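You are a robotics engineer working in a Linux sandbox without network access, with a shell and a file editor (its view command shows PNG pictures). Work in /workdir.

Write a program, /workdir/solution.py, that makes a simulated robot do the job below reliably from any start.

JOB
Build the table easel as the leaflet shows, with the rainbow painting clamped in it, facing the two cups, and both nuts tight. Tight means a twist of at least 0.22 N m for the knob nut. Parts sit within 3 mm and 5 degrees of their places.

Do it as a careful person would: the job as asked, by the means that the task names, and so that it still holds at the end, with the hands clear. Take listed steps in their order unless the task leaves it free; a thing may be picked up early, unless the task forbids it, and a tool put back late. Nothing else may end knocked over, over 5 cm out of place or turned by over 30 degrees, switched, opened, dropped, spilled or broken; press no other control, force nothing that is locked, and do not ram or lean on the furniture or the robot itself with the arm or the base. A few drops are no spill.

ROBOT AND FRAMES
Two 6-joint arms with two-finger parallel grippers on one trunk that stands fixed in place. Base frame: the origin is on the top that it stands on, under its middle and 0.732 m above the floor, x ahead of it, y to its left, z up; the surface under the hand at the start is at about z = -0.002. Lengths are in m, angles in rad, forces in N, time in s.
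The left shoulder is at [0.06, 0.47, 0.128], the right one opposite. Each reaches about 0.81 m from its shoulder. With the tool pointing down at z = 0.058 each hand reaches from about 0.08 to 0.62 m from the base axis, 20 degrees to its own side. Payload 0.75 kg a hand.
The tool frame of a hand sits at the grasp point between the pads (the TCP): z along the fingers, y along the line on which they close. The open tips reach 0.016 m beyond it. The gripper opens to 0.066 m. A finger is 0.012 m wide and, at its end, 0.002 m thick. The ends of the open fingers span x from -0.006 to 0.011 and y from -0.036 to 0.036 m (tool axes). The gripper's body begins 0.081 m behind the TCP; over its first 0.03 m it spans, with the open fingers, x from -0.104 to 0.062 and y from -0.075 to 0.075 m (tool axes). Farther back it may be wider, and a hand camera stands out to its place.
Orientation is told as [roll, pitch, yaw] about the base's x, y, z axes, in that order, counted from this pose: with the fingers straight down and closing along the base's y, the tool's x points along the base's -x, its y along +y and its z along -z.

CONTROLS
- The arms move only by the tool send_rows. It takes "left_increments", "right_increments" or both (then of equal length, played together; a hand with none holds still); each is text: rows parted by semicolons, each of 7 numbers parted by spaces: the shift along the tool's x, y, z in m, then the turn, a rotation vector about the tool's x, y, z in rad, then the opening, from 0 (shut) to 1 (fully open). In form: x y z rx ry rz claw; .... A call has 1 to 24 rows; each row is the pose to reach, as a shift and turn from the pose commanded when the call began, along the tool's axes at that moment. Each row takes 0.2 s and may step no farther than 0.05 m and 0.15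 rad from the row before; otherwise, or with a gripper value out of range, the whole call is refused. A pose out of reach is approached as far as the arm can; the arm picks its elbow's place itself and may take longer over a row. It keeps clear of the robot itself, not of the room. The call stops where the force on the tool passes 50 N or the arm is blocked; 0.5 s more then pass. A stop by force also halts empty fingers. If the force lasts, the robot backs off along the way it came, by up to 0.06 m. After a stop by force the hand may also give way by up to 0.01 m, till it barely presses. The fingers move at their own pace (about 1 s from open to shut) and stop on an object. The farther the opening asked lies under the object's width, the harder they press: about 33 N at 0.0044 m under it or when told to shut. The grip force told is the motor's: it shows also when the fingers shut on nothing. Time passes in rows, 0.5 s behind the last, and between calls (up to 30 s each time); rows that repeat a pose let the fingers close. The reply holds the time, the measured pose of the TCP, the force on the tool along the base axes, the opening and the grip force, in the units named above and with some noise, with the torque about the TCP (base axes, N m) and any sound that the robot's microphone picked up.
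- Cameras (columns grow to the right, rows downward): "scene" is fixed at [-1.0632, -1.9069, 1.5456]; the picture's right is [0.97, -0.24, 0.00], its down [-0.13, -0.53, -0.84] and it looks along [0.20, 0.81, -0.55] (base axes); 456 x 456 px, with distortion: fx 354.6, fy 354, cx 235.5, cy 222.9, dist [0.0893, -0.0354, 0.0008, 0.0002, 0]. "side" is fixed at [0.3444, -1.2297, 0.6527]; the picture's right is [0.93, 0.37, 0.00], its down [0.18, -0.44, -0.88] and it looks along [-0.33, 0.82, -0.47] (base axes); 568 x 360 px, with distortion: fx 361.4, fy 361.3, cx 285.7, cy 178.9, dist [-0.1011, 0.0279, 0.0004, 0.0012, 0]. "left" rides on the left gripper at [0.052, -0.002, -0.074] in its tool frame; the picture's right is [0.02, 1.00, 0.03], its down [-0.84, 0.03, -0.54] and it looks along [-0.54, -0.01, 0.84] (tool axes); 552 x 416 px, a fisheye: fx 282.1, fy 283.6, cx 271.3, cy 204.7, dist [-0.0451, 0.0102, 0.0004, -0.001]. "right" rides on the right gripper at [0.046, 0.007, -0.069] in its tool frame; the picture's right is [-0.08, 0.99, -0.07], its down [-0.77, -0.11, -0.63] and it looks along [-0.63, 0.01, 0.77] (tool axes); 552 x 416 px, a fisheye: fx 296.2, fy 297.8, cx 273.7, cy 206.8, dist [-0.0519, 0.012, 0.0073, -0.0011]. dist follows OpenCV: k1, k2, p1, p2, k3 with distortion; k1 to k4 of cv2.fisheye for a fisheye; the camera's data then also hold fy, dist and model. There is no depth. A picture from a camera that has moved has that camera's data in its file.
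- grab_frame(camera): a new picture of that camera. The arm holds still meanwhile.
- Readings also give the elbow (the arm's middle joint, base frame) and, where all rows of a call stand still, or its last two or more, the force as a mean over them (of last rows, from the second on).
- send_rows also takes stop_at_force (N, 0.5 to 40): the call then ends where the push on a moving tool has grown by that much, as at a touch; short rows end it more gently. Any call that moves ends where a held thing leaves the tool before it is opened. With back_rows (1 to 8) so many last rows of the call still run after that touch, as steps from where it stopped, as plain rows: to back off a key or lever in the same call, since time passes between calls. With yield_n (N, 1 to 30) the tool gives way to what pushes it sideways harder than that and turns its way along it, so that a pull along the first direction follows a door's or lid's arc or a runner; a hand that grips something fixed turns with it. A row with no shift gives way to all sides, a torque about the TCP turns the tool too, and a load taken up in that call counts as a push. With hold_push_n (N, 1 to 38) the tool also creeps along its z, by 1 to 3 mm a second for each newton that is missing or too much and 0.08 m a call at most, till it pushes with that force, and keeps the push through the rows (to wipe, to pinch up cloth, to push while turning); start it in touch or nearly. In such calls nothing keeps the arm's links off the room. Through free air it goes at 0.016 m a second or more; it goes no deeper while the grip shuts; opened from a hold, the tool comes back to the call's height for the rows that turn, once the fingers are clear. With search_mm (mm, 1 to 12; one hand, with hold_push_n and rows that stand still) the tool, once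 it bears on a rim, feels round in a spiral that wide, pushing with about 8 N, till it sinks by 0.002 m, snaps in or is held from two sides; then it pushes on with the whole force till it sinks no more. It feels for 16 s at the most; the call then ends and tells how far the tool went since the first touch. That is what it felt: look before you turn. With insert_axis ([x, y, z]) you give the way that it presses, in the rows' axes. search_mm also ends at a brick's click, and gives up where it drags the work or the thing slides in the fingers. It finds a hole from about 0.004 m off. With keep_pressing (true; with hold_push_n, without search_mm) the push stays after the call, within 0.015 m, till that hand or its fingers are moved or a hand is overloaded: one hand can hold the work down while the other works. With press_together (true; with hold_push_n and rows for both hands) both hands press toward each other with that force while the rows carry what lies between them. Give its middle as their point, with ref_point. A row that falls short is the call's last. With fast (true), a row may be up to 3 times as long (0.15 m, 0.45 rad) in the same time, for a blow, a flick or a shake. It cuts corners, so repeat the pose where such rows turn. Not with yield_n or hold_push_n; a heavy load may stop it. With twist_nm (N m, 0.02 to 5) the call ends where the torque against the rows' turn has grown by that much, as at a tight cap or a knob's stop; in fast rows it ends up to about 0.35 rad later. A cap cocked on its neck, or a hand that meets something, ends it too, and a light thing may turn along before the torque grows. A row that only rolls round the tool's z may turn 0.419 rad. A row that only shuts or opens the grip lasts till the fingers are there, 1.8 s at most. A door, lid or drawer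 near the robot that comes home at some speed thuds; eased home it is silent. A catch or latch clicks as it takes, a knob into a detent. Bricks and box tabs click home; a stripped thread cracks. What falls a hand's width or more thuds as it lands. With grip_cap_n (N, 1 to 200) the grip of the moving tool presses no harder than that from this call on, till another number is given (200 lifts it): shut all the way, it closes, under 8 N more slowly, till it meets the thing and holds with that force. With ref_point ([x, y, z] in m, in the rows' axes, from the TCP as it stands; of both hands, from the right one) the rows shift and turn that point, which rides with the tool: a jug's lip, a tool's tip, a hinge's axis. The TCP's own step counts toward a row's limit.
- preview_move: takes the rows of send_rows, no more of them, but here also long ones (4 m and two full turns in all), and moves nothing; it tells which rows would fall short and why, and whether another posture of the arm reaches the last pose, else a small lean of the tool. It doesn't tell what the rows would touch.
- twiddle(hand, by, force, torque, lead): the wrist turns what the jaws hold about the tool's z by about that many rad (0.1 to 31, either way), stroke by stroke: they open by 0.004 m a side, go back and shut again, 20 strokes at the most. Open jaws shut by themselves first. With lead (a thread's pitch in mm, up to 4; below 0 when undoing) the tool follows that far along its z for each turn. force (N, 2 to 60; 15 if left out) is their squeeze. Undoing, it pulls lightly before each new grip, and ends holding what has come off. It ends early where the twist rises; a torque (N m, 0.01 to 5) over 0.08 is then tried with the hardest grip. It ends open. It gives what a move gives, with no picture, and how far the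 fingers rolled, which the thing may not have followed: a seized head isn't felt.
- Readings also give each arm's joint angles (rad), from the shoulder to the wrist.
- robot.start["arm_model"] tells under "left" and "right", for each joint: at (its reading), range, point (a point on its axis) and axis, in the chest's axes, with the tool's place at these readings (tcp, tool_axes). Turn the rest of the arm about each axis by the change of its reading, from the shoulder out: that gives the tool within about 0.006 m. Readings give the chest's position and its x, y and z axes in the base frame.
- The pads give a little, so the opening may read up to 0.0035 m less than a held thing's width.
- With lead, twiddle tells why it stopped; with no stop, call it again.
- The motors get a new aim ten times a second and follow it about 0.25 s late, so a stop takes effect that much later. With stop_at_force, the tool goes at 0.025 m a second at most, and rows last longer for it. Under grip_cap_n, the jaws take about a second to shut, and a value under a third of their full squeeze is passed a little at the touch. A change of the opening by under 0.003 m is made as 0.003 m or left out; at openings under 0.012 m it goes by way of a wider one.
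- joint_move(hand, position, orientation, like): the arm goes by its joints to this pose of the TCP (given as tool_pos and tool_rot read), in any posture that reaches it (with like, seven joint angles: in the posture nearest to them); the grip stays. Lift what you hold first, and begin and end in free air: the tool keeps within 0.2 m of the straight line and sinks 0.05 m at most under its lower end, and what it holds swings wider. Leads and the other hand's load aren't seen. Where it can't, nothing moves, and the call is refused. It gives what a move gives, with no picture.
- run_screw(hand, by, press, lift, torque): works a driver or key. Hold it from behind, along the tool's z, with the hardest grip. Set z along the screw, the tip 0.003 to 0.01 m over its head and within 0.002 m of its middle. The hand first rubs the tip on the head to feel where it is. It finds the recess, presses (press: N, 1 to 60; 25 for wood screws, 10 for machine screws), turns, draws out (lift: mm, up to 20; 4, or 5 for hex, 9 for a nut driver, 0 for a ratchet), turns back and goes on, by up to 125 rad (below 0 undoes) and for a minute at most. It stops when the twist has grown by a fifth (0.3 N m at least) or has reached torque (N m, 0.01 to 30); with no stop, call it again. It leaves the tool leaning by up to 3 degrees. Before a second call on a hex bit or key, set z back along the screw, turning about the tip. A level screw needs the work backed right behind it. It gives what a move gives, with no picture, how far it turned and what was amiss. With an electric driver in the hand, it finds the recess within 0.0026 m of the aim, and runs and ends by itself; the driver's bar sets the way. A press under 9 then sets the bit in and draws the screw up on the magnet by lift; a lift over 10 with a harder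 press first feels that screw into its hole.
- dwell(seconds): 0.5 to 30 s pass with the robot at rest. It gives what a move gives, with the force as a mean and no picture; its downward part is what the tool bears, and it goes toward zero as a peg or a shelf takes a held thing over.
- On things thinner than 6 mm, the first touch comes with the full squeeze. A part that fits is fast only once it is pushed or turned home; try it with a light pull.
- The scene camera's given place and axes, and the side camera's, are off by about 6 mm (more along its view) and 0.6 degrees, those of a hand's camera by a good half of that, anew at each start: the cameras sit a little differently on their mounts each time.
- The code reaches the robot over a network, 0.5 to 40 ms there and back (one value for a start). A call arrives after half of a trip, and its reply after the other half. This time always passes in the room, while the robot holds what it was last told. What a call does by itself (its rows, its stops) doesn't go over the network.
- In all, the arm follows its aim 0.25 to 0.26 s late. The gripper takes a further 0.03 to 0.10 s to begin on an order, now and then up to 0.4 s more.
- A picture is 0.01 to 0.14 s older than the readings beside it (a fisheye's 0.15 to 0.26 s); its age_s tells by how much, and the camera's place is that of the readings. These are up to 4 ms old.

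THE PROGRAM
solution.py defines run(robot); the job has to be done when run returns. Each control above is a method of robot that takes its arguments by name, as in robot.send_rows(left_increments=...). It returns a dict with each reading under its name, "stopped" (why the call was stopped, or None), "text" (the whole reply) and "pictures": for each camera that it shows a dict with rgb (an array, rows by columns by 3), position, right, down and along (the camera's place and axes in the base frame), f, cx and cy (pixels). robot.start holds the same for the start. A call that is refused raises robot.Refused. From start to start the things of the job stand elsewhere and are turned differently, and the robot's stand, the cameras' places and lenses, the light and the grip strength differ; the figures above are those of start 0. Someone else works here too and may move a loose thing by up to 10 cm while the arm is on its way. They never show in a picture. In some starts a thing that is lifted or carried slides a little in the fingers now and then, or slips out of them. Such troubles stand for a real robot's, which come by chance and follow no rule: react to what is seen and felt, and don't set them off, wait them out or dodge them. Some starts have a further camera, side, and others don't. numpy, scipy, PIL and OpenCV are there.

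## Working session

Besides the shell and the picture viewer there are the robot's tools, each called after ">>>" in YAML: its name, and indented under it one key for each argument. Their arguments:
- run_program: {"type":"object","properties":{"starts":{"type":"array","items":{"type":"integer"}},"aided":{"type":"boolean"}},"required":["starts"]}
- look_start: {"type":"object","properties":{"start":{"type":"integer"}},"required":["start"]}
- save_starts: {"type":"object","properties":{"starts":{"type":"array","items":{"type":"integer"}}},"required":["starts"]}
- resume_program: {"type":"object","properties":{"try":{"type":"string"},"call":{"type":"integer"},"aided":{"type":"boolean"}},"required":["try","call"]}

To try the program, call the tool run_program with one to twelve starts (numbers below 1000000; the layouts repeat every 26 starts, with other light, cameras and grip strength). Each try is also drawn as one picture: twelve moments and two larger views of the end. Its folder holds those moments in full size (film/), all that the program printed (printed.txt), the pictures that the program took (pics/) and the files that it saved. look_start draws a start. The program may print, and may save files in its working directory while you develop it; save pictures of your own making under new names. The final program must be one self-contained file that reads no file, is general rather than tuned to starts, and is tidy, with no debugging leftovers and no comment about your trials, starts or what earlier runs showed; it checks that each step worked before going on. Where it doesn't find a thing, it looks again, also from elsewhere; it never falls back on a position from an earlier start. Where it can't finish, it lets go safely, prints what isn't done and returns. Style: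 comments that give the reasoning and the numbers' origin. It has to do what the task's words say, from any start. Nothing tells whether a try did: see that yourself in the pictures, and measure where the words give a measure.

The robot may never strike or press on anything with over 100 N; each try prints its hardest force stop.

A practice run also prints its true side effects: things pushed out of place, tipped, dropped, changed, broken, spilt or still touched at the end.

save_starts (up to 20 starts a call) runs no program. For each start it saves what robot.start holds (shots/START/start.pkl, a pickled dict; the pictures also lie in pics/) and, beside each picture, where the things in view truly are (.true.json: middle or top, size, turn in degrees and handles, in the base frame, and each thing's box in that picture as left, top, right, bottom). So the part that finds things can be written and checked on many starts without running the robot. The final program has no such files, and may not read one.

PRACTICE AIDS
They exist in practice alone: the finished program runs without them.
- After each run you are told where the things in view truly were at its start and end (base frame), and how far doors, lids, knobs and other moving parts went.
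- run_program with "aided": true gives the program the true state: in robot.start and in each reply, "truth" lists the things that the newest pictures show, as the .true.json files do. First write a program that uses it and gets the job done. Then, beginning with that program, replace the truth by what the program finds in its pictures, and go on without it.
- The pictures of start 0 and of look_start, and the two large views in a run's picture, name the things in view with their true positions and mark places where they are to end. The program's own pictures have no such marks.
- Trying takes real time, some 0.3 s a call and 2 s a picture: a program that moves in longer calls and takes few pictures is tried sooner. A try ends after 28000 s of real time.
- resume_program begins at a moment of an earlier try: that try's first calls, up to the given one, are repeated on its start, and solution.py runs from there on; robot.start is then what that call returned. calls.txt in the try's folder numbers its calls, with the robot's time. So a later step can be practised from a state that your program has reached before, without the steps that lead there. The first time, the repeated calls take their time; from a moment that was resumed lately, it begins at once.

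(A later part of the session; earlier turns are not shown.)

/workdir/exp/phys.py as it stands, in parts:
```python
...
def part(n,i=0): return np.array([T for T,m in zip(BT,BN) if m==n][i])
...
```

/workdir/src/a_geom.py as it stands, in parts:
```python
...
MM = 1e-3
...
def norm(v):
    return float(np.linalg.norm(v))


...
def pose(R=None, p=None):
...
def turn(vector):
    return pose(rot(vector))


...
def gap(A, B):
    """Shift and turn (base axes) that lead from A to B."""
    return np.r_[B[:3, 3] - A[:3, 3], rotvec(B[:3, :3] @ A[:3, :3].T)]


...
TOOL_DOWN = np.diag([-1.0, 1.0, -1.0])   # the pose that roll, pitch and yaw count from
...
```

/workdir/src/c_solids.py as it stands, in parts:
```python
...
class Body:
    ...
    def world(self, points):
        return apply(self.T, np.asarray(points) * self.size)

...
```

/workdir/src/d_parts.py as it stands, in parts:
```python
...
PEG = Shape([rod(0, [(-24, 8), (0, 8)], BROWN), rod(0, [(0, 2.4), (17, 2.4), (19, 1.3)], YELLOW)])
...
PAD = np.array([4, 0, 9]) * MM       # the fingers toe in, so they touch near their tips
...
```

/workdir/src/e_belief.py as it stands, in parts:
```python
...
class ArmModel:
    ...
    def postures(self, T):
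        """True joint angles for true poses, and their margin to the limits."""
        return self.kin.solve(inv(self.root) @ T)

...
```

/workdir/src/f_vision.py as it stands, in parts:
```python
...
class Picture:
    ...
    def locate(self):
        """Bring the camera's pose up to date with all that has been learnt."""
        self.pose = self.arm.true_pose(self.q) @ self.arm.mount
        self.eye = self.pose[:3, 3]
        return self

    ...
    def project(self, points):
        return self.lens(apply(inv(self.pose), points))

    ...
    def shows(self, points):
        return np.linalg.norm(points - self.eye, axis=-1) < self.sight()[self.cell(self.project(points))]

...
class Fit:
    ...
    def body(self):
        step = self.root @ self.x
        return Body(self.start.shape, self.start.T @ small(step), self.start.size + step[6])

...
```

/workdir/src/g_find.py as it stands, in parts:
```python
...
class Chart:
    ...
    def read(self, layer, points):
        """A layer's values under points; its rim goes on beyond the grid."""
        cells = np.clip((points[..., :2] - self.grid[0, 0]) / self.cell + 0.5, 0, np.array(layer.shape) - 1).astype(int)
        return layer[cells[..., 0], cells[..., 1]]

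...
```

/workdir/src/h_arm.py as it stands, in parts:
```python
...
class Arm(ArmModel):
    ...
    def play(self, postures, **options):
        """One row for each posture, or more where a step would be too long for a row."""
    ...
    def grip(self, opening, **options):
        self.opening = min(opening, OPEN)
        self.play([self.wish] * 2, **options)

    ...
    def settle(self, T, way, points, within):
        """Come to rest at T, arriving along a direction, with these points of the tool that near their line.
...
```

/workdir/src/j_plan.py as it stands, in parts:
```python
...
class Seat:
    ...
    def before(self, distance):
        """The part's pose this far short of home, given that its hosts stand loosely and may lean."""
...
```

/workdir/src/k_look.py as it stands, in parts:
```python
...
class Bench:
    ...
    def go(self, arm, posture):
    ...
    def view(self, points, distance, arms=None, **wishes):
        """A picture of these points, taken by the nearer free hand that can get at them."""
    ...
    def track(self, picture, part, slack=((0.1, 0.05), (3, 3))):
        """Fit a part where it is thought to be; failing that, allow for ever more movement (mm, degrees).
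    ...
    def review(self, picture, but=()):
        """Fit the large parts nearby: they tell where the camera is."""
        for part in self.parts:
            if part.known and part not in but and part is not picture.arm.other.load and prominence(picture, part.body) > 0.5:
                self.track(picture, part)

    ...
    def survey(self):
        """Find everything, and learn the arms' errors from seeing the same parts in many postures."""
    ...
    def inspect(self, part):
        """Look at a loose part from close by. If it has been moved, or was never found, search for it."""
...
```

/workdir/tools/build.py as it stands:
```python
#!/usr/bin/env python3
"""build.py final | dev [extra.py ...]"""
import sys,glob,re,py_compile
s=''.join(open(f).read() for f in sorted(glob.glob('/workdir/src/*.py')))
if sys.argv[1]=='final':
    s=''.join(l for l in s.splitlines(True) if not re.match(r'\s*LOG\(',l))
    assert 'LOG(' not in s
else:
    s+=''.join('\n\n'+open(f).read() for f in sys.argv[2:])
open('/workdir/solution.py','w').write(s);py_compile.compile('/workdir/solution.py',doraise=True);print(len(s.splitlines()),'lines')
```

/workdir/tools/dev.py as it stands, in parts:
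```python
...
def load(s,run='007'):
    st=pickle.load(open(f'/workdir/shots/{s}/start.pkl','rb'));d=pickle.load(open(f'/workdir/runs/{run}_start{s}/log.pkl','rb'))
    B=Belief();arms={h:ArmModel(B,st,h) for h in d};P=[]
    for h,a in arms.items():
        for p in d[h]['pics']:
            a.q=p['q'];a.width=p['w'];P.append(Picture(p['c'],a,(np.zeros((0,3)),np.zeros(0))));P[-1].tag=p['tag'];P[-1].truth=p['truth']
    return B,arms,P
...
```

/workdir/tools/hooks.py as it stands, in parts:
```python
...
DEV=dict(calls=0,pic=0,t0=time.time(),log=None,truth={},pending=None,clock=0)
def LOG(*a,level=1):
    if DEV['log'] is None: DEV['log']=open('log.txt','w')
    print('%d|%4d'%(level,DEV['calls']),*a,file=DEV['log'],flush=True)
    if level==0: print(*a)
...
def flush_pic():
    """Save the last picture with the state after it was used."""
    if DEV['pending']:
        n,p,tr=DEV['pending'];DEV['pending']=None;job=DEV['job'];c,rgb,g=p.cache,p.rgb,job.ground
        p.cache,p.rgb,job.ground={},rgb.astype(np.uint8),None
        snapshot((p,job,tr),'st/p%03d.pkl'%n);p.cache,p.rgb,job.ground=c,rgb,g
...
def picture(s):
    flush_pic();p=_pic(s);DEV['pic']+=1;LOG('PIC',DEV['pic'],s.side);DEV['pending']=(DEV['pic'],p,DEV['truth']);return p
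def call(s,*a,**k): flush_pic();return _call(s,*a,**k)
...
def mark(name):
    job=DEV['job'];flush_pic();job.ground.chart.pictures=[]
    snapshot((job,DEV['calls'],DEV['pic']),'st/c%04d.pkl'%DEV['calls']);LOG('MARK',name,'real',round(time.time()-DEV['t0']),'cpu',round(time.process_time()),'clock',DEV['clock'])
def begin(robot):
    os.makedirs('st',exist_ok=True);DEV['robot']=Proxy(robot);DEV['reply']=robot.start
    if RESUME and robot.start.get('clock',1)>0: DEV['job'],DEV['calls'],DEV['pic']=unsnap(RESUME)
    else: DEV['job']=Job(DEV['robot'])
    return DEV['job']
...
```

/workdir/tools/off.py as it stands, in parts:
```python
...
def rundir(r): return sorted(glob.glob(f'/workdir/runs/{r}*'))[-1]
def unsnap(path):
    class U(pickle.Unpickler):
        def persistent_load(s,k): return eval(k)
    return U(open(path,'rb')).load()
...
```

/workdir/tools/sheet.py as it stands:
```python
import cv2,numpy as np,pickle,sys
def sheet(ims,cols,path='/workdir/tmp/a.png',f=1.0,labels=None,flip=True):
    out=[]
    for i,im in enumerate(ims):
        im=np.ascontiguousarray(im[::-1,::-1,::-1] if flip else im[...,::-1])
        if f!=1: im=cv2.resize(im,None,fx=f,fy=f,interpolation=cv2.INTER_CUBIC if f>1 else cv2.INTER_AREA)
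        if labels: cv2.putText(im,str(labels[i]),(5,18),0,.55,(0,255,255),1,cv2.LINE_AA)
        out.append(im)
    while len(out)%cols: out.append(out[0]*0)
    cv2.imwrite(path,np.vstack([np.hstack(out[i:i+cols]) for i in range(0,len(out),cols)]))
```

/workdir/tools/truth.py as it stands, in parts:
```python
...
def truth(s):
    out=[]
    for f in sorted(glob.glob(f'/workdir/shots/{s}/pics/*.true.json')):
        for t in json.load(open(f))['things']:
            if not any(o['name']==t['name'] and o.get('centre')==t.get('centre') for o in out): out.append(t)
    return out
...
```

```bash
cd /workdir && grep -v -e PIC -e '^2' runs/028_start9/log.txt | cut -c3-220; cat runs/028_start9/printed.txt | tail -5 | cut -c1-200
```

```text
1064 [([0.253, 0.007, 0.012], 94.0), ([0.239, -0.058, 0.252], 59.0)] nut [0.65 0.38 5.22] tool [-2.48 -1.2  13.47] roll 2.648 lag 0.008 0.0403 0.1 0.11
1068 settle 1 0.8 0.6
1070 [([0.253, 0.007, 0.012], 94.0), ([0.239, -0.058, 0.252], 59.0)] nut [0.17 1.17 4.97] tool [-0.06 -1.07 13.55] roll -2.738 lag -0.006 0.0291 5.5 -0.08
1070 MARK s real 13 cpu 2 clock 1706.5
1071  nut [0.17 1.17 4.97] tool [-0.76 -1.52 13.74] roll -0.941 lag 0.011 0.0291 5.0 0.12
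1072  nut [0.17 1.17 4.97] tool [-1.88 -1.81 13.45] roll 0.859 lag 0.011 0.0289 4.6 0.08
1073  nut [0.17 1.17 4.97] tool [-1.72 -1.45 13.45] roll 2.662 lag 0.008 0.0289 5.2 0.11
1075 [([0.253, 0.007, 0.012], 94.0), ([0.239, -0.059, 0.251], 111.0)] nut [0.15 0.84 4.19] tool [-1.69 -1.13 14.09] roll 2.665 lag 0.005 0.046 0.1 0.09
1081 settle 3 0.6 0.3
1083 [([0.253, 0.007, 0.012], 94.0), ([0.239, -0.059, 0.251], 111.0)] nut [0.22 0.88 4.16] tool [ 0.31 -0.68 12.95] roll -2.742 lag -0.007 0.0289 6.5 -0.06
1083 MARK s real 57 cpu 3 clock 1739.5
1084  nut [0.22 0.88 4.16] tool [-1.39 -1.31 13.84] roll -0.942 lag 0.007 0.0289 6.8 0.1
1085  nut [0.22 0.88 4.16] tool [-2.32 -1.17 13.26] roll 0.857 lag 0.008 0.0289 6.8 0.16
1086  nut [0.22 0.88 4.16] tool [-2.43 -0.47 13.26] roll 2.656 lag 0.009 0.0289 5.5 0.15
1088 [([0.253, 0.007, 0.012], 94.0), ([0.239, -0.059, 0.25], 162.0)] nut [0.59 0.26 3.34] tool [-2.45  0.03 14.06] roll 2.66 lag 0.005 0.0458 0.1 0.08
1092 settle 1 1.0 0.8
1094 [([0.253, 0.007, 0.012], 94.0), ([0.239, -0.06, 0.25], 162.0)] nut [0.46 0.21 3.38] tool [-0.02 -0.1  13.16] roll -2.742 lag -0.007 0.0296 5.6 -0.09
1094 MARK s real 98 cpu 4 clock 1768.3
1095  nut [0.46 0.21 3.38] tool [-0.66 -1.53 13.51] roll -0.946 lag 0.011 0.0296 6.1 0.13
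1096  nut [0.46 0.21 3.38] tool [-2.03 -0.48 13.51] roll 0.857 lag 0.008 0.0295 5.4 0.13
1097  nut [0.46 0.21 3.38] tool [-2.26  0.28 13.51] roll 2.66 lag 0.005 0.0295 5.2 0.14
1099 [([0.253, 0.007, 0.012], 94.0), ([0.239, -0.059, 0.249], -148.0)] nut [0.39 0.02 2.44] tool [-2.47  0.7  14.45] roll 2.662 lag 0.003 0.0454 0.0 -0.03
1103 settle 1 0.7 0.9
1105 [([0.253, 0.007, 0.012], 94.0), ([0.24, -0.059, 0.249], -148.0)] nut [0.34 1.43 0.54] tool [-0.92 -1.69 13.44] roll -2.744 lag -0.005 0.031 4.1 -0.06
1105 MARK s real 141 cpu 6 clock 1797.5
1106  nut [0.34 1.43 0.54] tool [-0.92 -1.69 13.44] roll -0.942 lag 0.007 0.0308 4.1 0.13
1107  nut [0.34 1.43 0.54] tool [-1.9  -1.69 13.43] roll 0.855 lag 0.01 0.0308 4.5 0.1
1108  nut [0.34 1.43 0.54] tool [-1.93 -0.8  13.43] roll 2.658 lag 0.007 0.0306 6.2 0.1
1110 [([0.253, 0.007, 0.012], 94.0), ([0.239, -0.058, 0.248], -98.0)] nut [ 1.1  -0.2  -0.28] tool [-2.36 -0.85 13.45] roll 2.658 lag 0.007 0.0465 0.0 0.03
1114 settle 1 0.6 1.1
1116 [([0.253, 0.007, 0.012], 94.0), ([0.239, -0.059, 0.248], -98.0)] nut [ 1.21  0.12 -0.13] tool [-0.6  -0.83 14.03] roll -2.74 lag -0.009 0.031 7.5 -0.08
1116 MARK s real 184 cpu 7 clock 1827.7
1117 SAID send_rows ['stopped in row 9 (right hand): the torque grew by the amount asked; the commanded pose is now the measured one'] stopped in row 9 (right hand): the torque grew by the amount asked; the commanded p
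1117 the right arm was stopped: stopped in row 9 (right hand): the torque grew by the amount asked; the commanded pose is now the measured one
1118 [([0.253, 0.007, 0.012], 94.0), ([0.238, -0.058, 0.248], -152.0)] nut [ 2.52 -1.36 -0.14] tool [-2.12 -0.12 13.02] roll -1.775 lag 0.007 0.031 6.2 -0.21
1118 MARK stop real 196 cpu 8 clock 1832.7
1120 [([0.253, 0.007, 0.012], 94.0), ([0.238, -0.058, 0.248], -153.0)] nut [ 0.35 -1.29  2.95] tool [ 0.15 -0.53  9.85] roll -1.759 lag 0.021 0.031 6.6 0.19
1122 [([0.253, 0.007, 0.012], 94.0), ([0.237, -0.057, 0.248], -154.0)] nut [ 0.24 -0.9   3.38] tool [-0.2  -0.58  9.42] roll -1.735 lag 0.027 0.031 7.0 0.27
1124 [([0.253, 0.007, 0.012], 94.0), ([0.237, -0.057, 0.248], -155.0)] nut [ 0.42 -1.03  3.61] tool [-0.27 -0.91  9.2 ] roll -1.71 lag 0.032 0.031 6.8 0.35
1126 [([0.253, 0.007, 0.012], 94.0), ([0.237, -0.057, 0.248], -155.0)] nut [ 0.46 -1.04  3.62] tool [-0.25 -0.99  9.18] roll -1.705 lag 0.027 0.0302 30.8 0.27
1126 MARK hard real 211 cpu 10 clock 1838.2
1128 [([0.253, 0.007, 0.012], 94.0), ([0.237, -0.057, 0.248], -156.0)] nut [ 0.37 -1.15  3.59] tool [-0.61 -0.78  9.19] roll -1.681 lag 0.023 0.0302 30.8 0.39
1130 [([0.253, 0.007, 0.012], 94.0), ([0.237, -0.057, 0.248], -157.0)] nut [ 0.55 -1.15  3.61] tool [-0.5  -0.76  9.18] roll -1.669 lag 0.031 0.0302 30.8 0.37
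1132 [([0.253, 0.007, 0.012], 94.0), ([0.237, -0.057, 0.248], -158.0)] nut [ 0.32 -1.1   3.72] tool [-0.54 -0.67  9.07] roll -1.651 lag 0.033 0.0302 31.1 0.4
1134 [([0.253, 0.007, 0.012], 94.0), ([0.237, -0.057, 0.248], -159.0)] nut [ 0.4  -1.02  3.77] tool [ 0.27 -1.07  9.03] roll -1.632 lag 0.034 0.0302 31.0 0.39
1136 [([0.253, 0.007, 0.012], 94.0), ([0.237, -0.057, 0.248], -160.0)] nut [ 0.33 -1.12  3.79] tool [ 0.27 -1.08  9.  ] roll -1.613 lag 0.035 0.0302 30.9 0.38
1138 [([0.253, 0.007, 0.012], 94.0), ([0.237, -0.057, 0.248], -162.0)] nut [ 0.42 -0.95  3.85] tool [ 0.23 -1.17  8.94] roll -1.59 lag 0.032 0.0302 31.2 0.43
1140 [([0.253, 0.007, 0.012], 94.0), ([0.237, -0.057, 0.248], -163.0)] nut [ 0.51 -0.79  4.  ] tool [ 0.17 -1.24  8.79] roll -1.571 lag 0.033 0.0302 31.0 0.44
1142 [([0.253, 0.007, 0.012], 94.0), ([0.237, -0.057, 0.248], -164.0)] nut [ 0.38 -0.9   3.9 ] tool [ 0.28 -1.15  8.89] roll -1.553 lag 0.035 0.0302 30.6 0.47
1144 [([0.253, 0.007, 0.012], 94.0), ([0.237, -0.057, 0.248], -165.0)] nut [ 0.38 -0.86  3.88] tool [ 0.32 -1.13  8.92] roll -1.532 lag 0.034 0.0302 30.9 0.52
1146 [([0.253, 0.007, 0.012], 94.0), ([0.237, -0.057, 0.248], -166.0)] nut [ 0.39 -0.85  3.85] tool [ 0.32 -1.13  8.94] roll -1.513 lag 0.035 0.0302 30.8 0.5
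1148 [([0.253, 0.007, 0.012], 94.0), ([0.237, -0.057, 0.248], -167.0)] nut [ 0.46 -0.74  3.87] tool [ 0.29 -1.18  8.92] roll -1.496 lag 0.038 0.0302 31.4 0.52
1150 [([0.253, 0.007, 0.012], 94.0), ([0.237, -0.057, 0.248], -168.0)] nut [ 0.47 -0.7   3.86] tool [-0.34 -1.36  8.93] roll -1.468 lag 0.03 0.0302 30.8 0.51
1152 [([0.253, 0.007, 0.012], 94.0), ([0.237, -0.057, 0.248], -169.0)] nut [ 0.45 -0.67  3.82] tool [-0.29 -1.33  8.98] roll -1.454 lag 0.036 0.0302 30.1 0.51
1154 [([0.253, 0.007, 0.012], 94.0), ([0.237, -0.057, 0.248], -171.0)] nut [ 0.31 -0.72  3.77] tool [-0.11 -1.26  9.03] roll -1.431 lag 0.033 0.0302 30.4 0.55
```

```bash
cd /workdir && export OMP_NUM_THREADS=1 OPENBLAS_NUM_THREADS=1
cat > tmp/t.py <<'E'
from off import *
for r in ('021','022','028'):
    for f in sorted(glob.glob(rundir(r)+'/st/p*'))[::4]:
        p,job,tr=unsnap(f)
        print(r,f[-7:-4],[t['centre'][1] for t in tr if t['name']=='ledge peg'],[t['centre'][1] for t in tr if t['name']=='upright'],[a.load.name for a in job.arms if a.load],[round(float(gap(s.T,s.part.T)[:3]@s.way*1e3),1) for s in job.steps[2] if s.part])
print([t for t in tr if t['name'] in('ledge peg','upright')],job.belief.size)
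E
PYTHONPATH=tools python3 tmp/t.py
```

```text
Traceback (most recent call last):
  File "/workdir/tmp/t.py", line 1, in <module>
    from off import *
  File "/workdir/tools/off.py", line 3, in <module>
    exec(open('/workdir/tools/dev.py').read())
    ~~~~^^^^^^^^^^^^^^^^^^^^^^^^^^^^^^^^^^^^^^
  File "<string>", line 2, in <module>
  File "/workdir/src/a_geom.py", line 4, in <module>
    import cv2
ModuleNotFoundError: No module named 'cv2'
```

```bash
cd /workdir && cat > tools/py <<'E'
#!/bin/bash
export OMP_NUM_THREADS=1 OPENBLAS_NUM_THREADS=1 PYTHONPATH=$PYTHONPATH:/workdir/tools
exec python3 "$@"
E
chmod +x tools/py; tools/py tmp/t.py
```

```text
021 059 [-0.338, -0.273] [0.069, -0.056] [] []
021 063 [-0.338, -0.019] [0.069, -0.056] ['peg'] []
021 067 [-0.338, -0.016] [0.069, -0.056] ['peg'] []
021 071 [-0.338, 0.105] [0.069, -0.056] ['peg'] []
021 075 [-0.338, 0.082] [0.069, -0.057] [] [-0.3]
021 079 [-0.093, 0.082] [0.069, -0.057] ['peg'] [-0.3]
021 083 [-0.07, 0.082] [0.069, -0.057] [] [-0.3, -0.3]
021 087 [-0.07, 0.082] [0.069, -0.057] [] [-0.3, -0.3]
021 091 [-0.07, 0.082] [0.069, -0.057] ['ledge'] [-0.3, -0.3]
021 095 [-0.07, 0.082] [0.069, -0.057] ['ledge'] [-0.3, -0.5]
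021 099 [-0.07, 0.082] [0.069, -0.057] [] [-0.2, -0.4]
021 103 [-0.07, 0.082] [0.069, -0.057] ['painting'] [-0.2, -0.4]
021 107 [-0.07, 0.082] [0.069, -0.057] ['painting'] [-0.5, -0.4]
021 111 [-0.07, 0.082] [0.069, -0.057] ['painting'] [-0.5, -0.4]
021 115 [-0.07, 0.082] [0.069, -0.057] ['painting'] [-0.9, -0.8]
022 099 [-0.07, 0.082] [0.069, -0.057] [] [-0.2, -0.4]
022 103 [-0.07, 0.082] [0.069, -0.057] ['painting'] [-0.2, -0.4]
022 107 [-0.07, 0.082] [0.069, -0.057] ['painting'] [-0.6, -0.4]
022 111 [-0.07, 0.082] [0.069, -0.057] ['painting'] [-0.6, -0.4]
022 115 [-0.07, 0.083] [0.069, -0.057] [] [-0.8, -0.4]
022 119 [-0.07, 0.083] [0.069, -0.057] ['clamp bar'] [-0.6, -0.4]
022 123 [-0.07, 0.083] [0.069, -0.057] ['clamp bar'] [-0.6, -0.5]
022 127 [-0.07, 0.083] [0.069, -0.057] [] [-0.6, -0.6]
022 131 [-0.07, 0.083] [0.069, -0.057] ['head rail'] [-0.6, -0.6]
022 135 [-0.071, 0.083] [0.069, -0.057] [] [-0.6, -0.7]
022 139 [-0.071, 0.083] [0.069, -0.057] ['nut'] [-0.6, -0.7]
022 143 [-0.071, 0.083] [0.069, -0.057] [] [-1.1, -0.8]
022 147 [-0.071, 0.083] [0.069, -0.057] ['nut'] [-1.1, -0.8]
022 151 [-0.071, 0.083] [0.069, -0.057] ['nut'] [-1.1, -0.8]
022 155 [-0.071, 0.083] [0.069, -0.057] [] [-1.1, -0.8]
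022 159 [-0.071, 0.083] [0.069, -0.057] ['cup'] [-1.1, -0.8]
022 163 [-0.071, 0.083] [0.069, -0.057] [] [-1.1, -0.8]
028 162 [-0.073, 0.084] [0.069, -0.057] [] [-1.3, -0.8]
028 166 [-0.074, 0.085] [0.068, -0.058] [] [-1.3, -0.8]
028 170 [-0.076, 0.087] [0.069, -0.057] [] [-1.3, -0.8]
028 174 [-0.076, 0.087] [0.069, -0.057] [] [-1.3, -0.8]
028 178 [-0.076, 0.088] [0.069, -0.057] [] [-1.3, -0.8]
028 182 [-0.077, 0.088] [0.069, -0.057] [] [-1.3, -0.8]
028 186 [-0.077, 0.089] [0.069, -0.057] [] [-1.3, -0.8]
028 190 [-0.077, 0.089] [0.069, -0.057] [] [-1.3, -0.8]
[{'name': 'upright', 'centre': [0.23, 0.069, 0.128], 'size': [0.02, 0.014, 0.258], 'yaw': -86.0, 'tilt': 1, 'foot_top_z': [-0.001, 0.257]}, {'name': 'upright', 'centre': [0.237, -0.057, 0.128], 'size': [0.02, 0.014, 0.258], 'yaw': -88.0, 'tilt': 0, 'foot_top_z': [-0.001, 0.257]}, {'name': 'ledge peg', 'centre': [0.238, -0.077, 0.069], 'size': [0.016, 0.016, 0.044], 'yaw': -1.0, 'tilt': 83, 'foot_top_z': [0.055, 0.082]}, {'name': 'ledge peg', 'centre': [0.227, 0.089, 0.069], 'size': [0.016, 0.016, 0.044], 'yaw': -1.0, 'tilt': 83, 'foot_top_z': [0.055, 0.082]}] 1.012958508185419
```

```bash
cd /workdir && cat > exp/j4.py <<'E'
def run(robot):
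    job=begin(robot)
    try:
        arm=job.arms[1];seat=job.steps[7][0];nut=seat.part;pegs=job.steps[2]
        pts=np.vstack([s.part.body.world(PEG.sparse[PEG.sparse[:,2]<=0]) for s in pegs])
        job.review(job.view(pts,.17,[arm.other],elevation=(0,40)))
        def look(tag):
            p=arm.other.picture();job.review(p,but=[s.part for s in pegs])
            for s in pegs: job.track(p,s.part,((2,2),))
            LOG(tag,[(t['centre'][1],t['tilt']) for t in DEV['truth'] if t['name']=='ledge peg'],np.array([gap(s.before(0),s.part.T)[:3]@s.way*1e3 for s in pegs]),'tool',gap(seat.T,arm.T)[:3]*1e3,[t['centre'][:2] for t in DEV['truth'] if t['name']=='head rail'],DEV['clock'])
        def tool(roll,up=0):
            T=pose(TOOL_DOWN,seat.T[:3,3]+(13*MM+up)*Z);q=arm.postures(T)[0]
            return T@turn((roll-q[5])*Z)
        def roll(by,step,**o):
            arm.play(arm.wish+np.outer(np.linspace(0,by,2+int(abs(by)/step))[1:],np.eye(6)[5]),**o)
        look('start')
        for i in range(3): arm.call('dwell',seconds=30)
        look('dwelt')
        arm.grip(.046);job.go(arm,arm.postures(tool(-2.7,25*MM))[0])
        arm.settle(tool(-2.7,3*MM),-Z,[PAD],1*MM);mark('ready')
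        for stroke in range(3):
            arm.grip(0,grip_cap_n=6);look('shut')
            if stroke==0:
                for i in range(2): arm.call('dwell',seconds=30)
                look('dwelt')
            for to in range(2):
                roll(2.7,.14,twist_nm=.15);look('rolled')
            arm.grip(.046);look('open')
            roll(-5.4,.14)
    except Exception: LOG(traceback.format_exc()[-300:],level=0)
    flush_pic()
E
tools/res 022 1004 exp/j4.py
```

```text
2190 lines
```

>>> resume_program:
  try: "022_start9"
  call: 1004
  aided: true

```text
start 9: the program ran to its end; ended at 1848 s after 44 calls; force stops 0; side effects: the hand isn't clear of ea nut1; picture: runs/029_start9/film.png
truly, at the start (base frame, m): easel base middle [0.289, 0.021, 0.012], turned 108.0 degrees; upright middle [0.324, 0.325, 0.019], turned -36.0 degrees; upright middle [0.359, 0.308, 0.019], turned 49.0 degrees; ledge peg middle [0.197, -0.338, 0.009], turned -135.0 degrees; ledge peg middle [0.153, -0.273, 0.009], turned -31.0 degrees; foot rail middle [0.245, 0.292, 0.001], turned -88.0 degrees; ledge middle [0.305, -0.208, 0.01], turned -84.0 degrees; rainbow painting middle [0.446, 0.331, 0.053], turned 97.0 degrees; clamp bar middle [0.455, -0.233, 0.007], turned -99.0 degrees; head rail middle [0.485, -0.417, -0.001], turned -42.0 degrees; steel cup middle [0.339, -0.351, 0.009], turned -36.0 degrees; steel cup middle [0.322, -0.551, 0.009], turned -60.0 degrees; knob nut middle [0.059, 0.313, 0.0], turned -24.0 degrees; knob nut middle [0.08, 0.213, 0.0], turned 28.0 degrees; leaflet middle [0.615, -0.01, 0.132], turned -85.0 degrees; top block middle [0.333, -0.614, 0.003], turned -74.0 degrees
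truly, at the end (base frame, m): easel base middle [0.253, 0.007, 0.012], turned 94.0 degrees; upright middle [0.228, 0.068, 0.128], turned -86.0 degrees; upright middle [0.237, -0.057, 0.128], turned -86.0 degrees; ledge peg middle [0.238, -0.076, 0.069], turned 1.0 degrees; ledge peg middle [0.227, 0.087, 0.069], turned 0.0 degrees; foot rail middle [0.232, 0.006, 0.038], turned 94.0 degrees; ledge middle [0.246, 0.007, 0.093], turned 94.0 degrees; rainbow painting middle [0.253, 0.006, 0.142], turned 94.0 degrees; clamp bar middle [0.247, 0.007, 0.196], turned 94.0 degrees; head rail middle [0.233, 0.005, 0.235], turned -86.0 degrees; steel cup middle [0.339, -0.351, 0.009], turned -36.0 degrees; steel cup middle [0.322, -0.551, 0.009], turned -60.0 degrees; knob nut middle [0.229, 0.069, 0.255], turned 133.0 degrees; knob nut middle [0.238, -0.058, 0.252], turned 5.0 degrees; upright board middle [0.345, 0.323, 0.001], turned -82.0 degrees; slotted block middle [0.446, 0.331, 0.003], turned -84.0 degrees
```

```bash
cd /workdir && grep -v -e PIC -e '^2' runs/029_start9/log.txt | cut -c3-220; tools/py tools/off.py 029 155,168 "f=1.6,cols=2,raw=False"
```

```text
1007 start [(-0.071, 86), (0.083, 86)] [-0.74 -0.83] tool [  52.13 -497.71   46.79] [[0.234, 0.006]] 1600.3
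1011 dwelt [(-0.071, 86), (0.083, 86)] [-0.76 -1.1 ] tool [  52.23 -497.63   46.8 ] [[0.234, 0.006]] 1693.4
1015 settle 1 0.8 1.0
1015 MARK ready real 59 cpu 3 clock 1705.9
1017 shut [(-0.071, 86), (0.083, 86)] [-0.82 -1.4 ] tool [-1.59  0.29 15.2 ] [[0.232, 0.007]] 1708.1
1020 dwelt [(-0.073, 86), (0.085, 85)] [-1.21 -3.33] tool [-1.17  0.16 15.2 ] [[0.232, 0.006]] 1769.8
1022 rolled [(-0.074, 85), (0.085, 85)] [-1.34 -3.33] tool [-2.29  0.42 15.81] [[0.23, 0.004]] 1777.7
1024 rolled [(-0.073, 86), (0.086, 85)] [-1.74 -3.83] tool [-1.41  0.35 15.23] [[0.231, 0.007]] 1783.0
1026 open [(-0.074, 85), (0.086, 85)] [-1.8  -3.69] tool [-1.53  0.51 15.23] [[0.233, 0.005]] 1784.7
1030 shut [(-0.073, 86), (0.086, 85)] [-1.99 -3.89] tool [-1.11  0.44 16.14] [[0.233, 0.007]] 1797.1
1032 rolled [(-0.075, 84), (0.085, 86)] [-2.11 -3.89] tool [-2.48  0.61 16.13] [[0.229, 0.003]] 1805.0
1034 rolled [(-0.074, 85), (0.087, 84)] [-2.25 -4.17] tool [-0.97  0.33 15.42] [[0.231, 0.007]] 1810.2
1036 open [(-0.074, 85), (0.086, 85)] [-2.35 -4.31] tool [-0.9  -0.01 15.42] [[0.232, 0.005]] 1811.9
1040 shut [(-0.074, 85), (0.087, 84)] [-2.44 -4.36] tool [-0.6  -0.16 15.43] [[0.232, 0.005]] 1824.0
1042 rolled [(-0.076, 84), (0.086, 85)] [-2.78 -4.75] tool [-2.06  0.72 15.42] [[0.229, 0.003]] 1831.7
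1044 rolled [(-0.075, 85), (0.088, 84)] [-2.97 -5.3 ] tool [-1.24 -0.01 16.01] [[0.231, 0.006]] 1836.9
1046 open [(-0.076, 84), (0.087, 84)] [-2.98 -5.13] tool [-1.45  0.18 16.01] [[0.233, 0.005]] 1838.7
```

View /workdir/tmp/a.png

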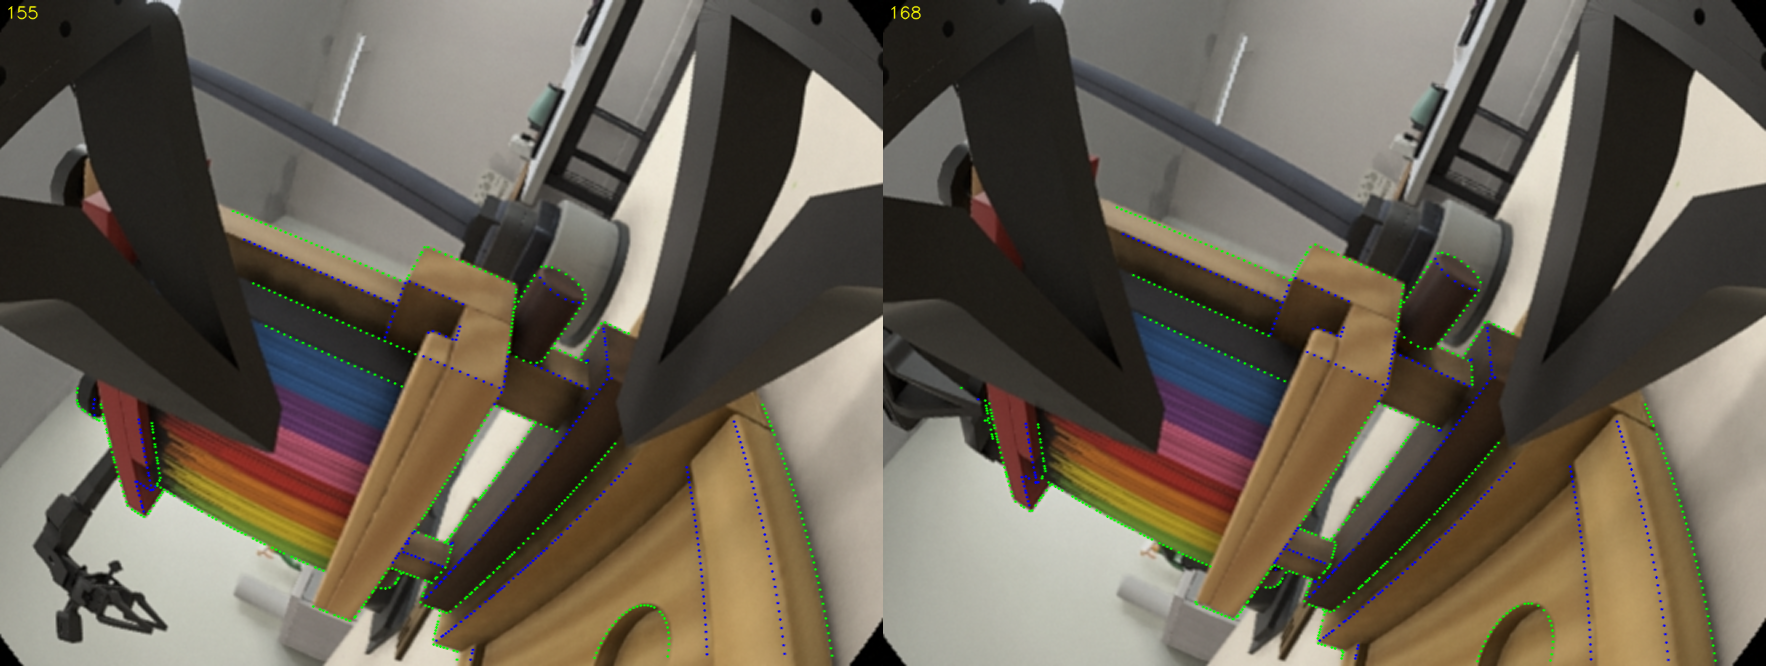

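```bash
cd /workdir && cat tools/truth.py tools/dev.py && cat > tmp/t.py <<'E'
from truth import *
for s in range(26):
    t=truth(s)
    t=t if isinstance(t,list) else list(t.values())
    print(s,[(x['name'][:5],x['centre'],x['yaw'],x.get('tilt'),x.get('foot_top_z')) for x in t if x['name'] in('rainbow painting','slotted block')])
E
tools/py tmp/t.py
```

```text
import json,glob
def truth(s):
    out=[]
    for f in sorted(glob.glob(f'/workdir/shots/{s}/pics/*.true.json')):
        for t in json.load(open(f))['things']:
            if not any(o['name']==t['name'] and o.get('centre')==t.get('centre') for o in out): out.append(t)
    return out
if __name__=='__main__':
    import numpy as np,cv2,pickle
    ims=[]
    for s in range(26):
        im=np.full((330,560,3),255,np.uint8)
        P=lambda x,y:(int(280-y*450),int(310-x*450))
        for t in truth(s):
            c=t['centre'];sz=t['size'];a=np.radians(t['yaw'])
            col={'easel base':(0,120,200),'clamp bar':(0,0,255),'ledge':(0,160,0),'foot rail':(80,80,80),'head rail':(255,0,0),'rainbow painting':(255,0,255)}.get(t['name'],(0,0,0))
            if t['name'] in('steel cup','knob nut'):
                cv2.circle(im,P(*c[:2]),int(sz[0]*225),col,1 if 'cup' in t['name'] else -1);continue
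            pts=[P(c[0]+np.cos(a)*i*sz[0]/2-np.sin(a)*j*sz[1]/2,c[1]+np.sin(a)*i*sz[0]/2+np.cos(a)*j*sz[1]/2) for i,j in((1,1),(1,-1),(-1,-1),(-1,1))]
            cv2.polylines(im,[np.array(pts)],True,col,1,cv2.LINE_AA)
            if t['name']=='easel base': cv2.line(im,P(*c[:2]),P(c[0]+.1*np.cos(a),c[1]+.1*np.sin(a)),col)
        for y in(.47,-.47): cv2.circle(im,P(.06,y),20,(200,200,0),1)
        cv2.putText(im,str(s),(5,20),0,.7,(0,0,0),2); cv2.rectangle(im,(0,0),(559,329),(0,0,0))
        ims.append(im)
    ims+=[ims[0]*0]*2
    cv2.imwrite('/workdir/tmp/lay1.png',np.vstack([np.hstack(ims[i:i+3]) for i in range(0,15,3)]))
    cv2.imwrite('/workdir/tmp/lay2.png',np.vstack([np.hstack(ims[i:i+3]) for i in range(15,27,3)]))
import sys,glob,pickle,time;sys.path.insert(0,'/workdir/tools')
for _f in sorted(glob.glob('/workdir/src/*.py')): exec(compile(open(_f).read(),_f,'exec'))
VERB=0
def LOG(*a,level=1):
    if VERB: print(*a)
from sheet import sheet
from truth import truth
np.set_printoptions(precision=2,suppress=True,linewidth=220)
SHAPES={'easel base':BASE,'upright':UPRIGHT,'foot rail':FOOT_RAIL,'ledge peg':PEG,'ledge':LEDGE,'rainbow painting':PAINTING,'clamp bar':CLAMP_BAR,'head rail':HEAD_RAIL,'knob nut':NUT,'steel cup':CUP}
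def scale_of(T): return np.mean([t['size'][0]*1e3/n for t in T for k,n in(('easel base',200),('ledge',168),('head rail',160)) if t['name']==k]+[t['size'][2]*1e3/254 for t in T if t['name']=='upright'])
def overlay(p,belief,f=2,mask=True):
    p.locate();im=p.rgb.copy()
    if mask: im[p.sight()<1]=im[p.sight()<1]*.7+[0,0,70]
    im=cv2.resize(im.astype(np.uint8),None,fx=f,fy=f,interpolation=cv2.INTER_CUBIC)
    for t in belief.things:
        if t.known:
            o=Outline(p,t.body,belief.bodies(but=[t]))
            for u,s in zip(o.pixels,o.faint): cv2.circle(im,tuple(int(round((a*f+(f-1)/2)*16)) for a in u),int(7*f),(0,0,255) if s else (0,255,0),-1,cv2.LINE_AA,4)
    return im
def load(s,run='007'):
    st=pickle.load(open(f'/workdir/shots/{s}/start.pkl','rb'));d=pickle.load(open(f'/workdir/runs/{run}_start{s}/log.pkl','rb'))
    B=Belief();arms={h:ArmModel(B,st,h) for h in d};P=[]
    for h,a in arms.items():
        for p in d[h]['pics']:
            a.q=p['q'];a.width=p['w'];P.append(Picture(p['c'],a,(np.zeros((0,3)),np.zeros(0))));P[-1].tag=p['tag'];P[-1].truth=p['truth']
    return B,arms,P
def boot(s):
    B,arms,P=load(s)
    for a in arms.values(): learn_camera(a,[p for p in P if p.arm is a and p.width>.06])
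    Q=[p for p in P if p.width>.06];base=Thing(B,'easel base',BASE);r=Rest(BASE);LOW,HIGH=(-.03,-.72),(.72,.66)
    C=sorted([c for p in Q for c in Chart([p],LOW,HIGH,.006).candidates(r,1,2)],key=lambda c:-c[0])[:3]
    choose(base,C,Q,30);examine(base,P,10)
    for n,r in(('ledge',Rest(LEDGE)),('foot rail',Rest(FOOT_RAIL,turns=2))):
        t=Thing(B,n,r.shape);choose(t,Chart(Q,LOW,HIGH).candidates(r,B.size,2),Q);examine(t,P,8)
    return B,arms,P
0 [('rainb', [0.423, 0.325, 0.055], -75.0, 0, [0.006, 0.105])]
1 [('rainb', [0.473, 0.512, 0.056], -64.0, 0, [0.007, 0.106])]
2 [('rainb', [0.463, 0.281, 0.056], -94.0, 0, [0.003, 0.108])]
3 [('rainb', [0.424, 0.254, 0.053], 85.0, 0, [0.0, 0.105]), ('slott', [0.424, 0.254, 0.002], -95.0, 0, [-0.008, 0.012])]
4 [('rainb', [0.525, 0.28, 0.058], 106.0, 0, [0.005, 0.112])]
5 [('rainb', [0.495, 0.315, 0.054], 82.0, 0, [0.002, 0.105]), ('slott', [0.499, 0.338, 0.004], -98.0, 0, [-0.006, 0.014])]
6 [('rainb', [0.505, 0.334, 0.055], 87.0, 0, [0.001, 0.109])]
7 [('rainb', [0.619, 0.255, 0.043], -89.0, 0, [-0.004, 0.09])]
8 [('rainb', [0.507, 0.268, 0.009], -80.0, 86, [-0.003, 0.021])]
9 [('rainb', [0.446, 0.331, 0.053], 97.0, 0, [0.001, 0.105])]
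10 [('rainb', [0.413, 0.213, 0.009], -87.0, 85, [-0.004, 0.022])]
11 [('rainb', [0.496, 0.487, 0.043], -114.0, 0, [-0.007, 0.092])]
12 [('rainb', [0.482, 0.321, 0.049], -111.0, 0, [0.001, 0.097]), ('slott', [0.482, 0.321, 0.003], -111.0, 0, [-0.006, 0.012])]
13 [('rainb', [0.5, 0.341, 0.046], -74.0, 0, [-0.002, 0.094])]
14 [('rainb', [0.518, 0.248, 0.053], -107.0, 0, [0.004, 0.102])]
15 [('rainb', [0.463, 0.213, 0.053], 91.0, 0, [0.0, 0.107])]
16 [('rainb', [0.475, 0.331, 0.059], -83.0, 0, [0.008, 0.109])]
17 [('rainb', [0.529, 0.336, 0.055], 87.0, 0, [0.004, 0.106])]
18 [('rainb', [0.479, 0.379, 0.055], -100.0, 0, [0.006, 0.103])]
19 [('rainb', [0.473, 0.232, 0.055], 91.0, 0, [0.001, 0.108]), ('slott', [0.473, 0.232, 0.004], -88.0, 0, [-0.007, 0.014])]
20 [('rainb', [0.459, 0.259, 0.005], -67.0, 90, [-0.003, 0.013])]
21 [('rainb', [0.416, 0.294, 0.053], 115.0, 0, [0.002, 0.104])]
22 [('rainb', [0.54, 0.3, 0.055], 81.0, 0, [0.002, 0.107])]
23 [('rainb', [0.503, 0.274, 0.055], -114.0, 0, [0.005, 0.106])]
24 [('rainb', [0.573, 0.137, 0.05], -79.0, 0, [0.002, 0.098])]
25 [('rainb', [0.488, 0.282, 0.054], 57.0, 0, [0.002, 0.106])]
```

```bash
cd /workdir && cat tools/sheet.py && cat > tmp/t.py <<'E'
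exec(open('/workdir/tools/dev.py').read())
ims=[]
for s in (8,10,7):
    B,arms,P=load(s)
    c=np.array([t['centre'] for t in truth(s) if t['name']=='rainbow painting'][0])
    P=[p for p in P if p.locate().shows(c[None]+np.array([[.04,.04,0],[-.04,.04,0],[.04,-.04,0],[-.04,-.04,0]])).all()]
    P.sort(key=lambda p:norm(p.eye-c))
    for p in P[:2]+P[3:4]:
        u=p.project(c).astype(int);im=np.pad(p.rgb,((150,150),(150,150),(0,0)))[u[1]+50:u[1]+250,u[0]+40:u[0]+260]
        ims.append(cv2.resize(im.astype(np.uint8),None,fx=2.2,fy=2.2,interpolation=cv2.INTER_CUBIC))
sheet(ims,3)
E
tools/py tmp/t.py
```

```text
import cv2,numpy as np,pickle,sys
def sheet(ims,cols,path='/workdir/tmp/a.png',f=1.0,labels=None,flip=True):
    out=[]
    for i,im in enumerate(ims):
        im=np.ascontiguousarray(im[::-1,::-1,::-1] if flip else im[...,::-1])
        if f!=1: im=cv2.resize(im,None,fx=f,fy=f,interpolation=cv2.INTER_CUBIC if f>1 else cv2.INTER_AREA)
        if labels: cv2.putText(im,str(labels[i]),(5,18),0,.55,(0,255,255),1,cv2.LINE_AA)
        out.append(im)
    while len(out)%cols: out.append(out[0]*0)
    cv2.imwrite(path,np.vstack([np.hstack(out[i:i+cols]) for i in range(0,len(out),cols)]))
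```

View /workdir/tmp/a.png

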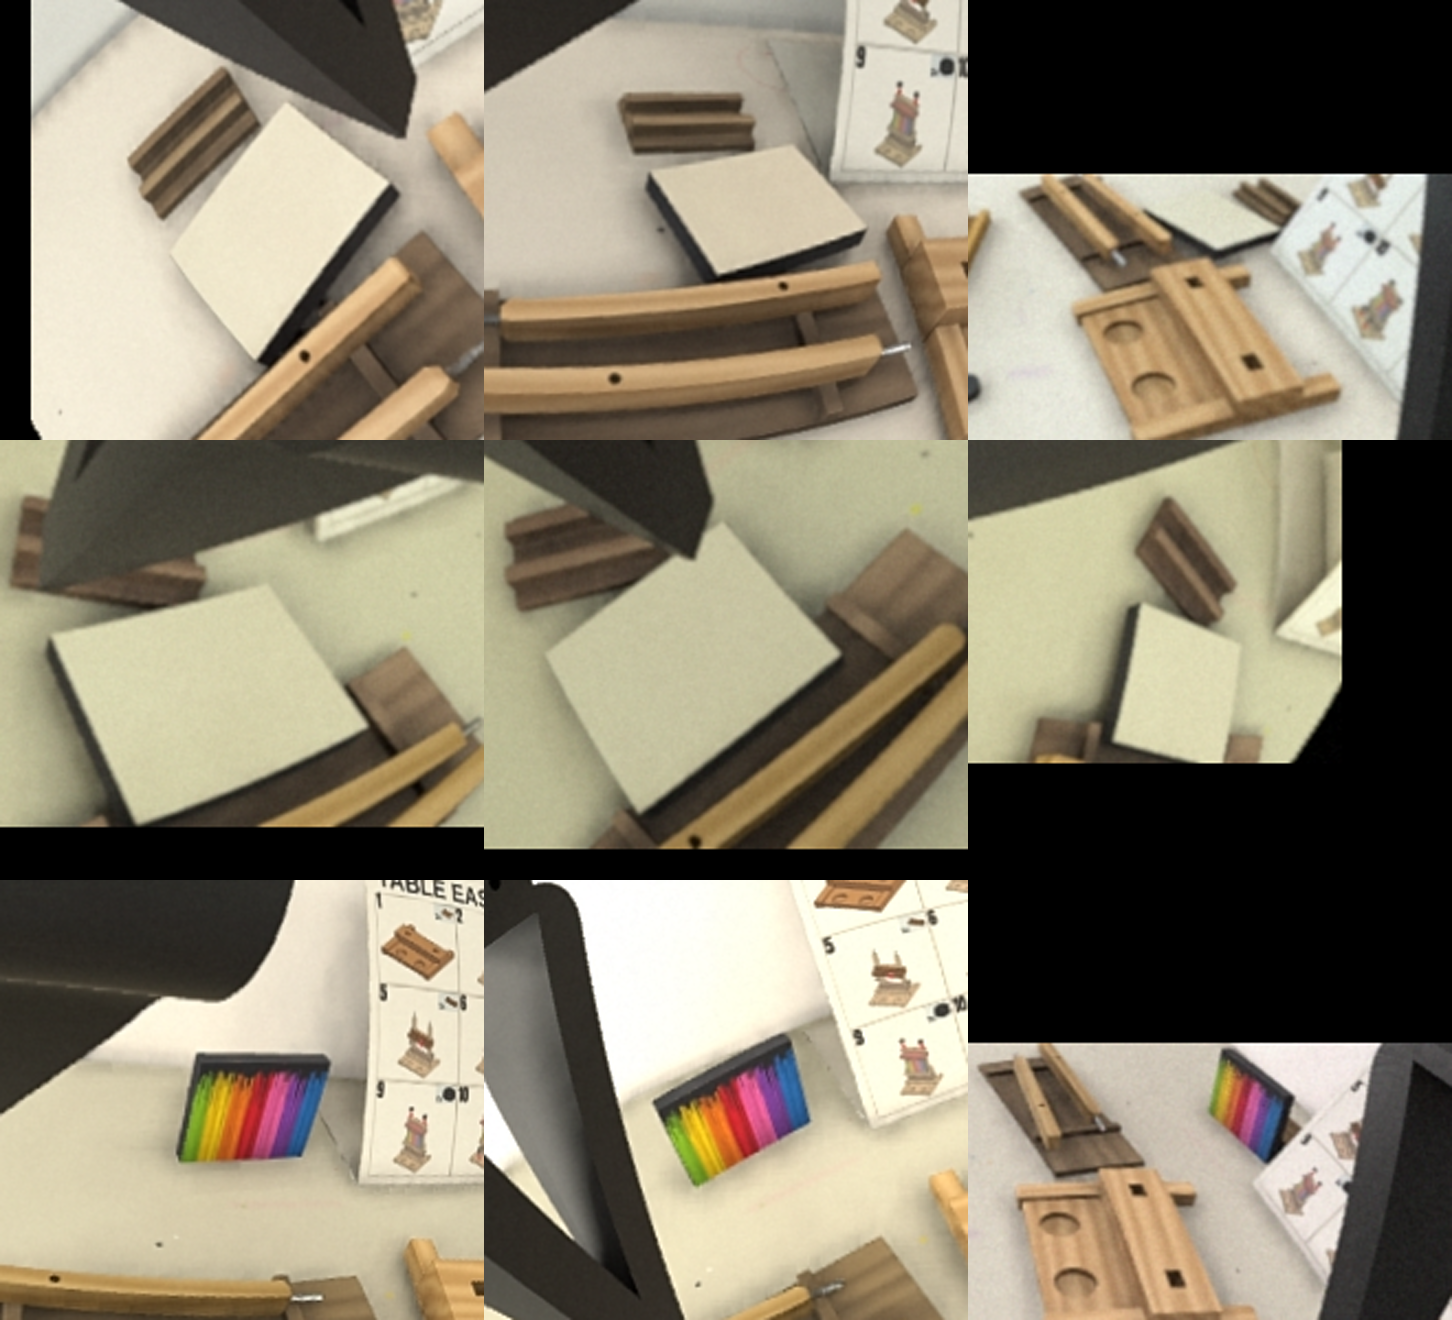

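```bash
cd /workdir && cat > exp/j5.py <<'E'
def run(robot):
    job=begin(robot)
    try:
        job.survey();mark('surveyed');LOG([p.name for p in job.parts if not p.known],level=0)
        part=[p for p in job.parts if p.name=='painting'][0]
        LOG(part.T,level=0)
        job.inspect(part);mark('inspected')
        LOG(part.T,level=0)
    except Exception: LOG(traceback.format_exc()[-500:],level=0)
    flush_pic()
E
python3 tools/build.py dev tools/hooks.py exp/j5.py
```

```text
2166 lines
```

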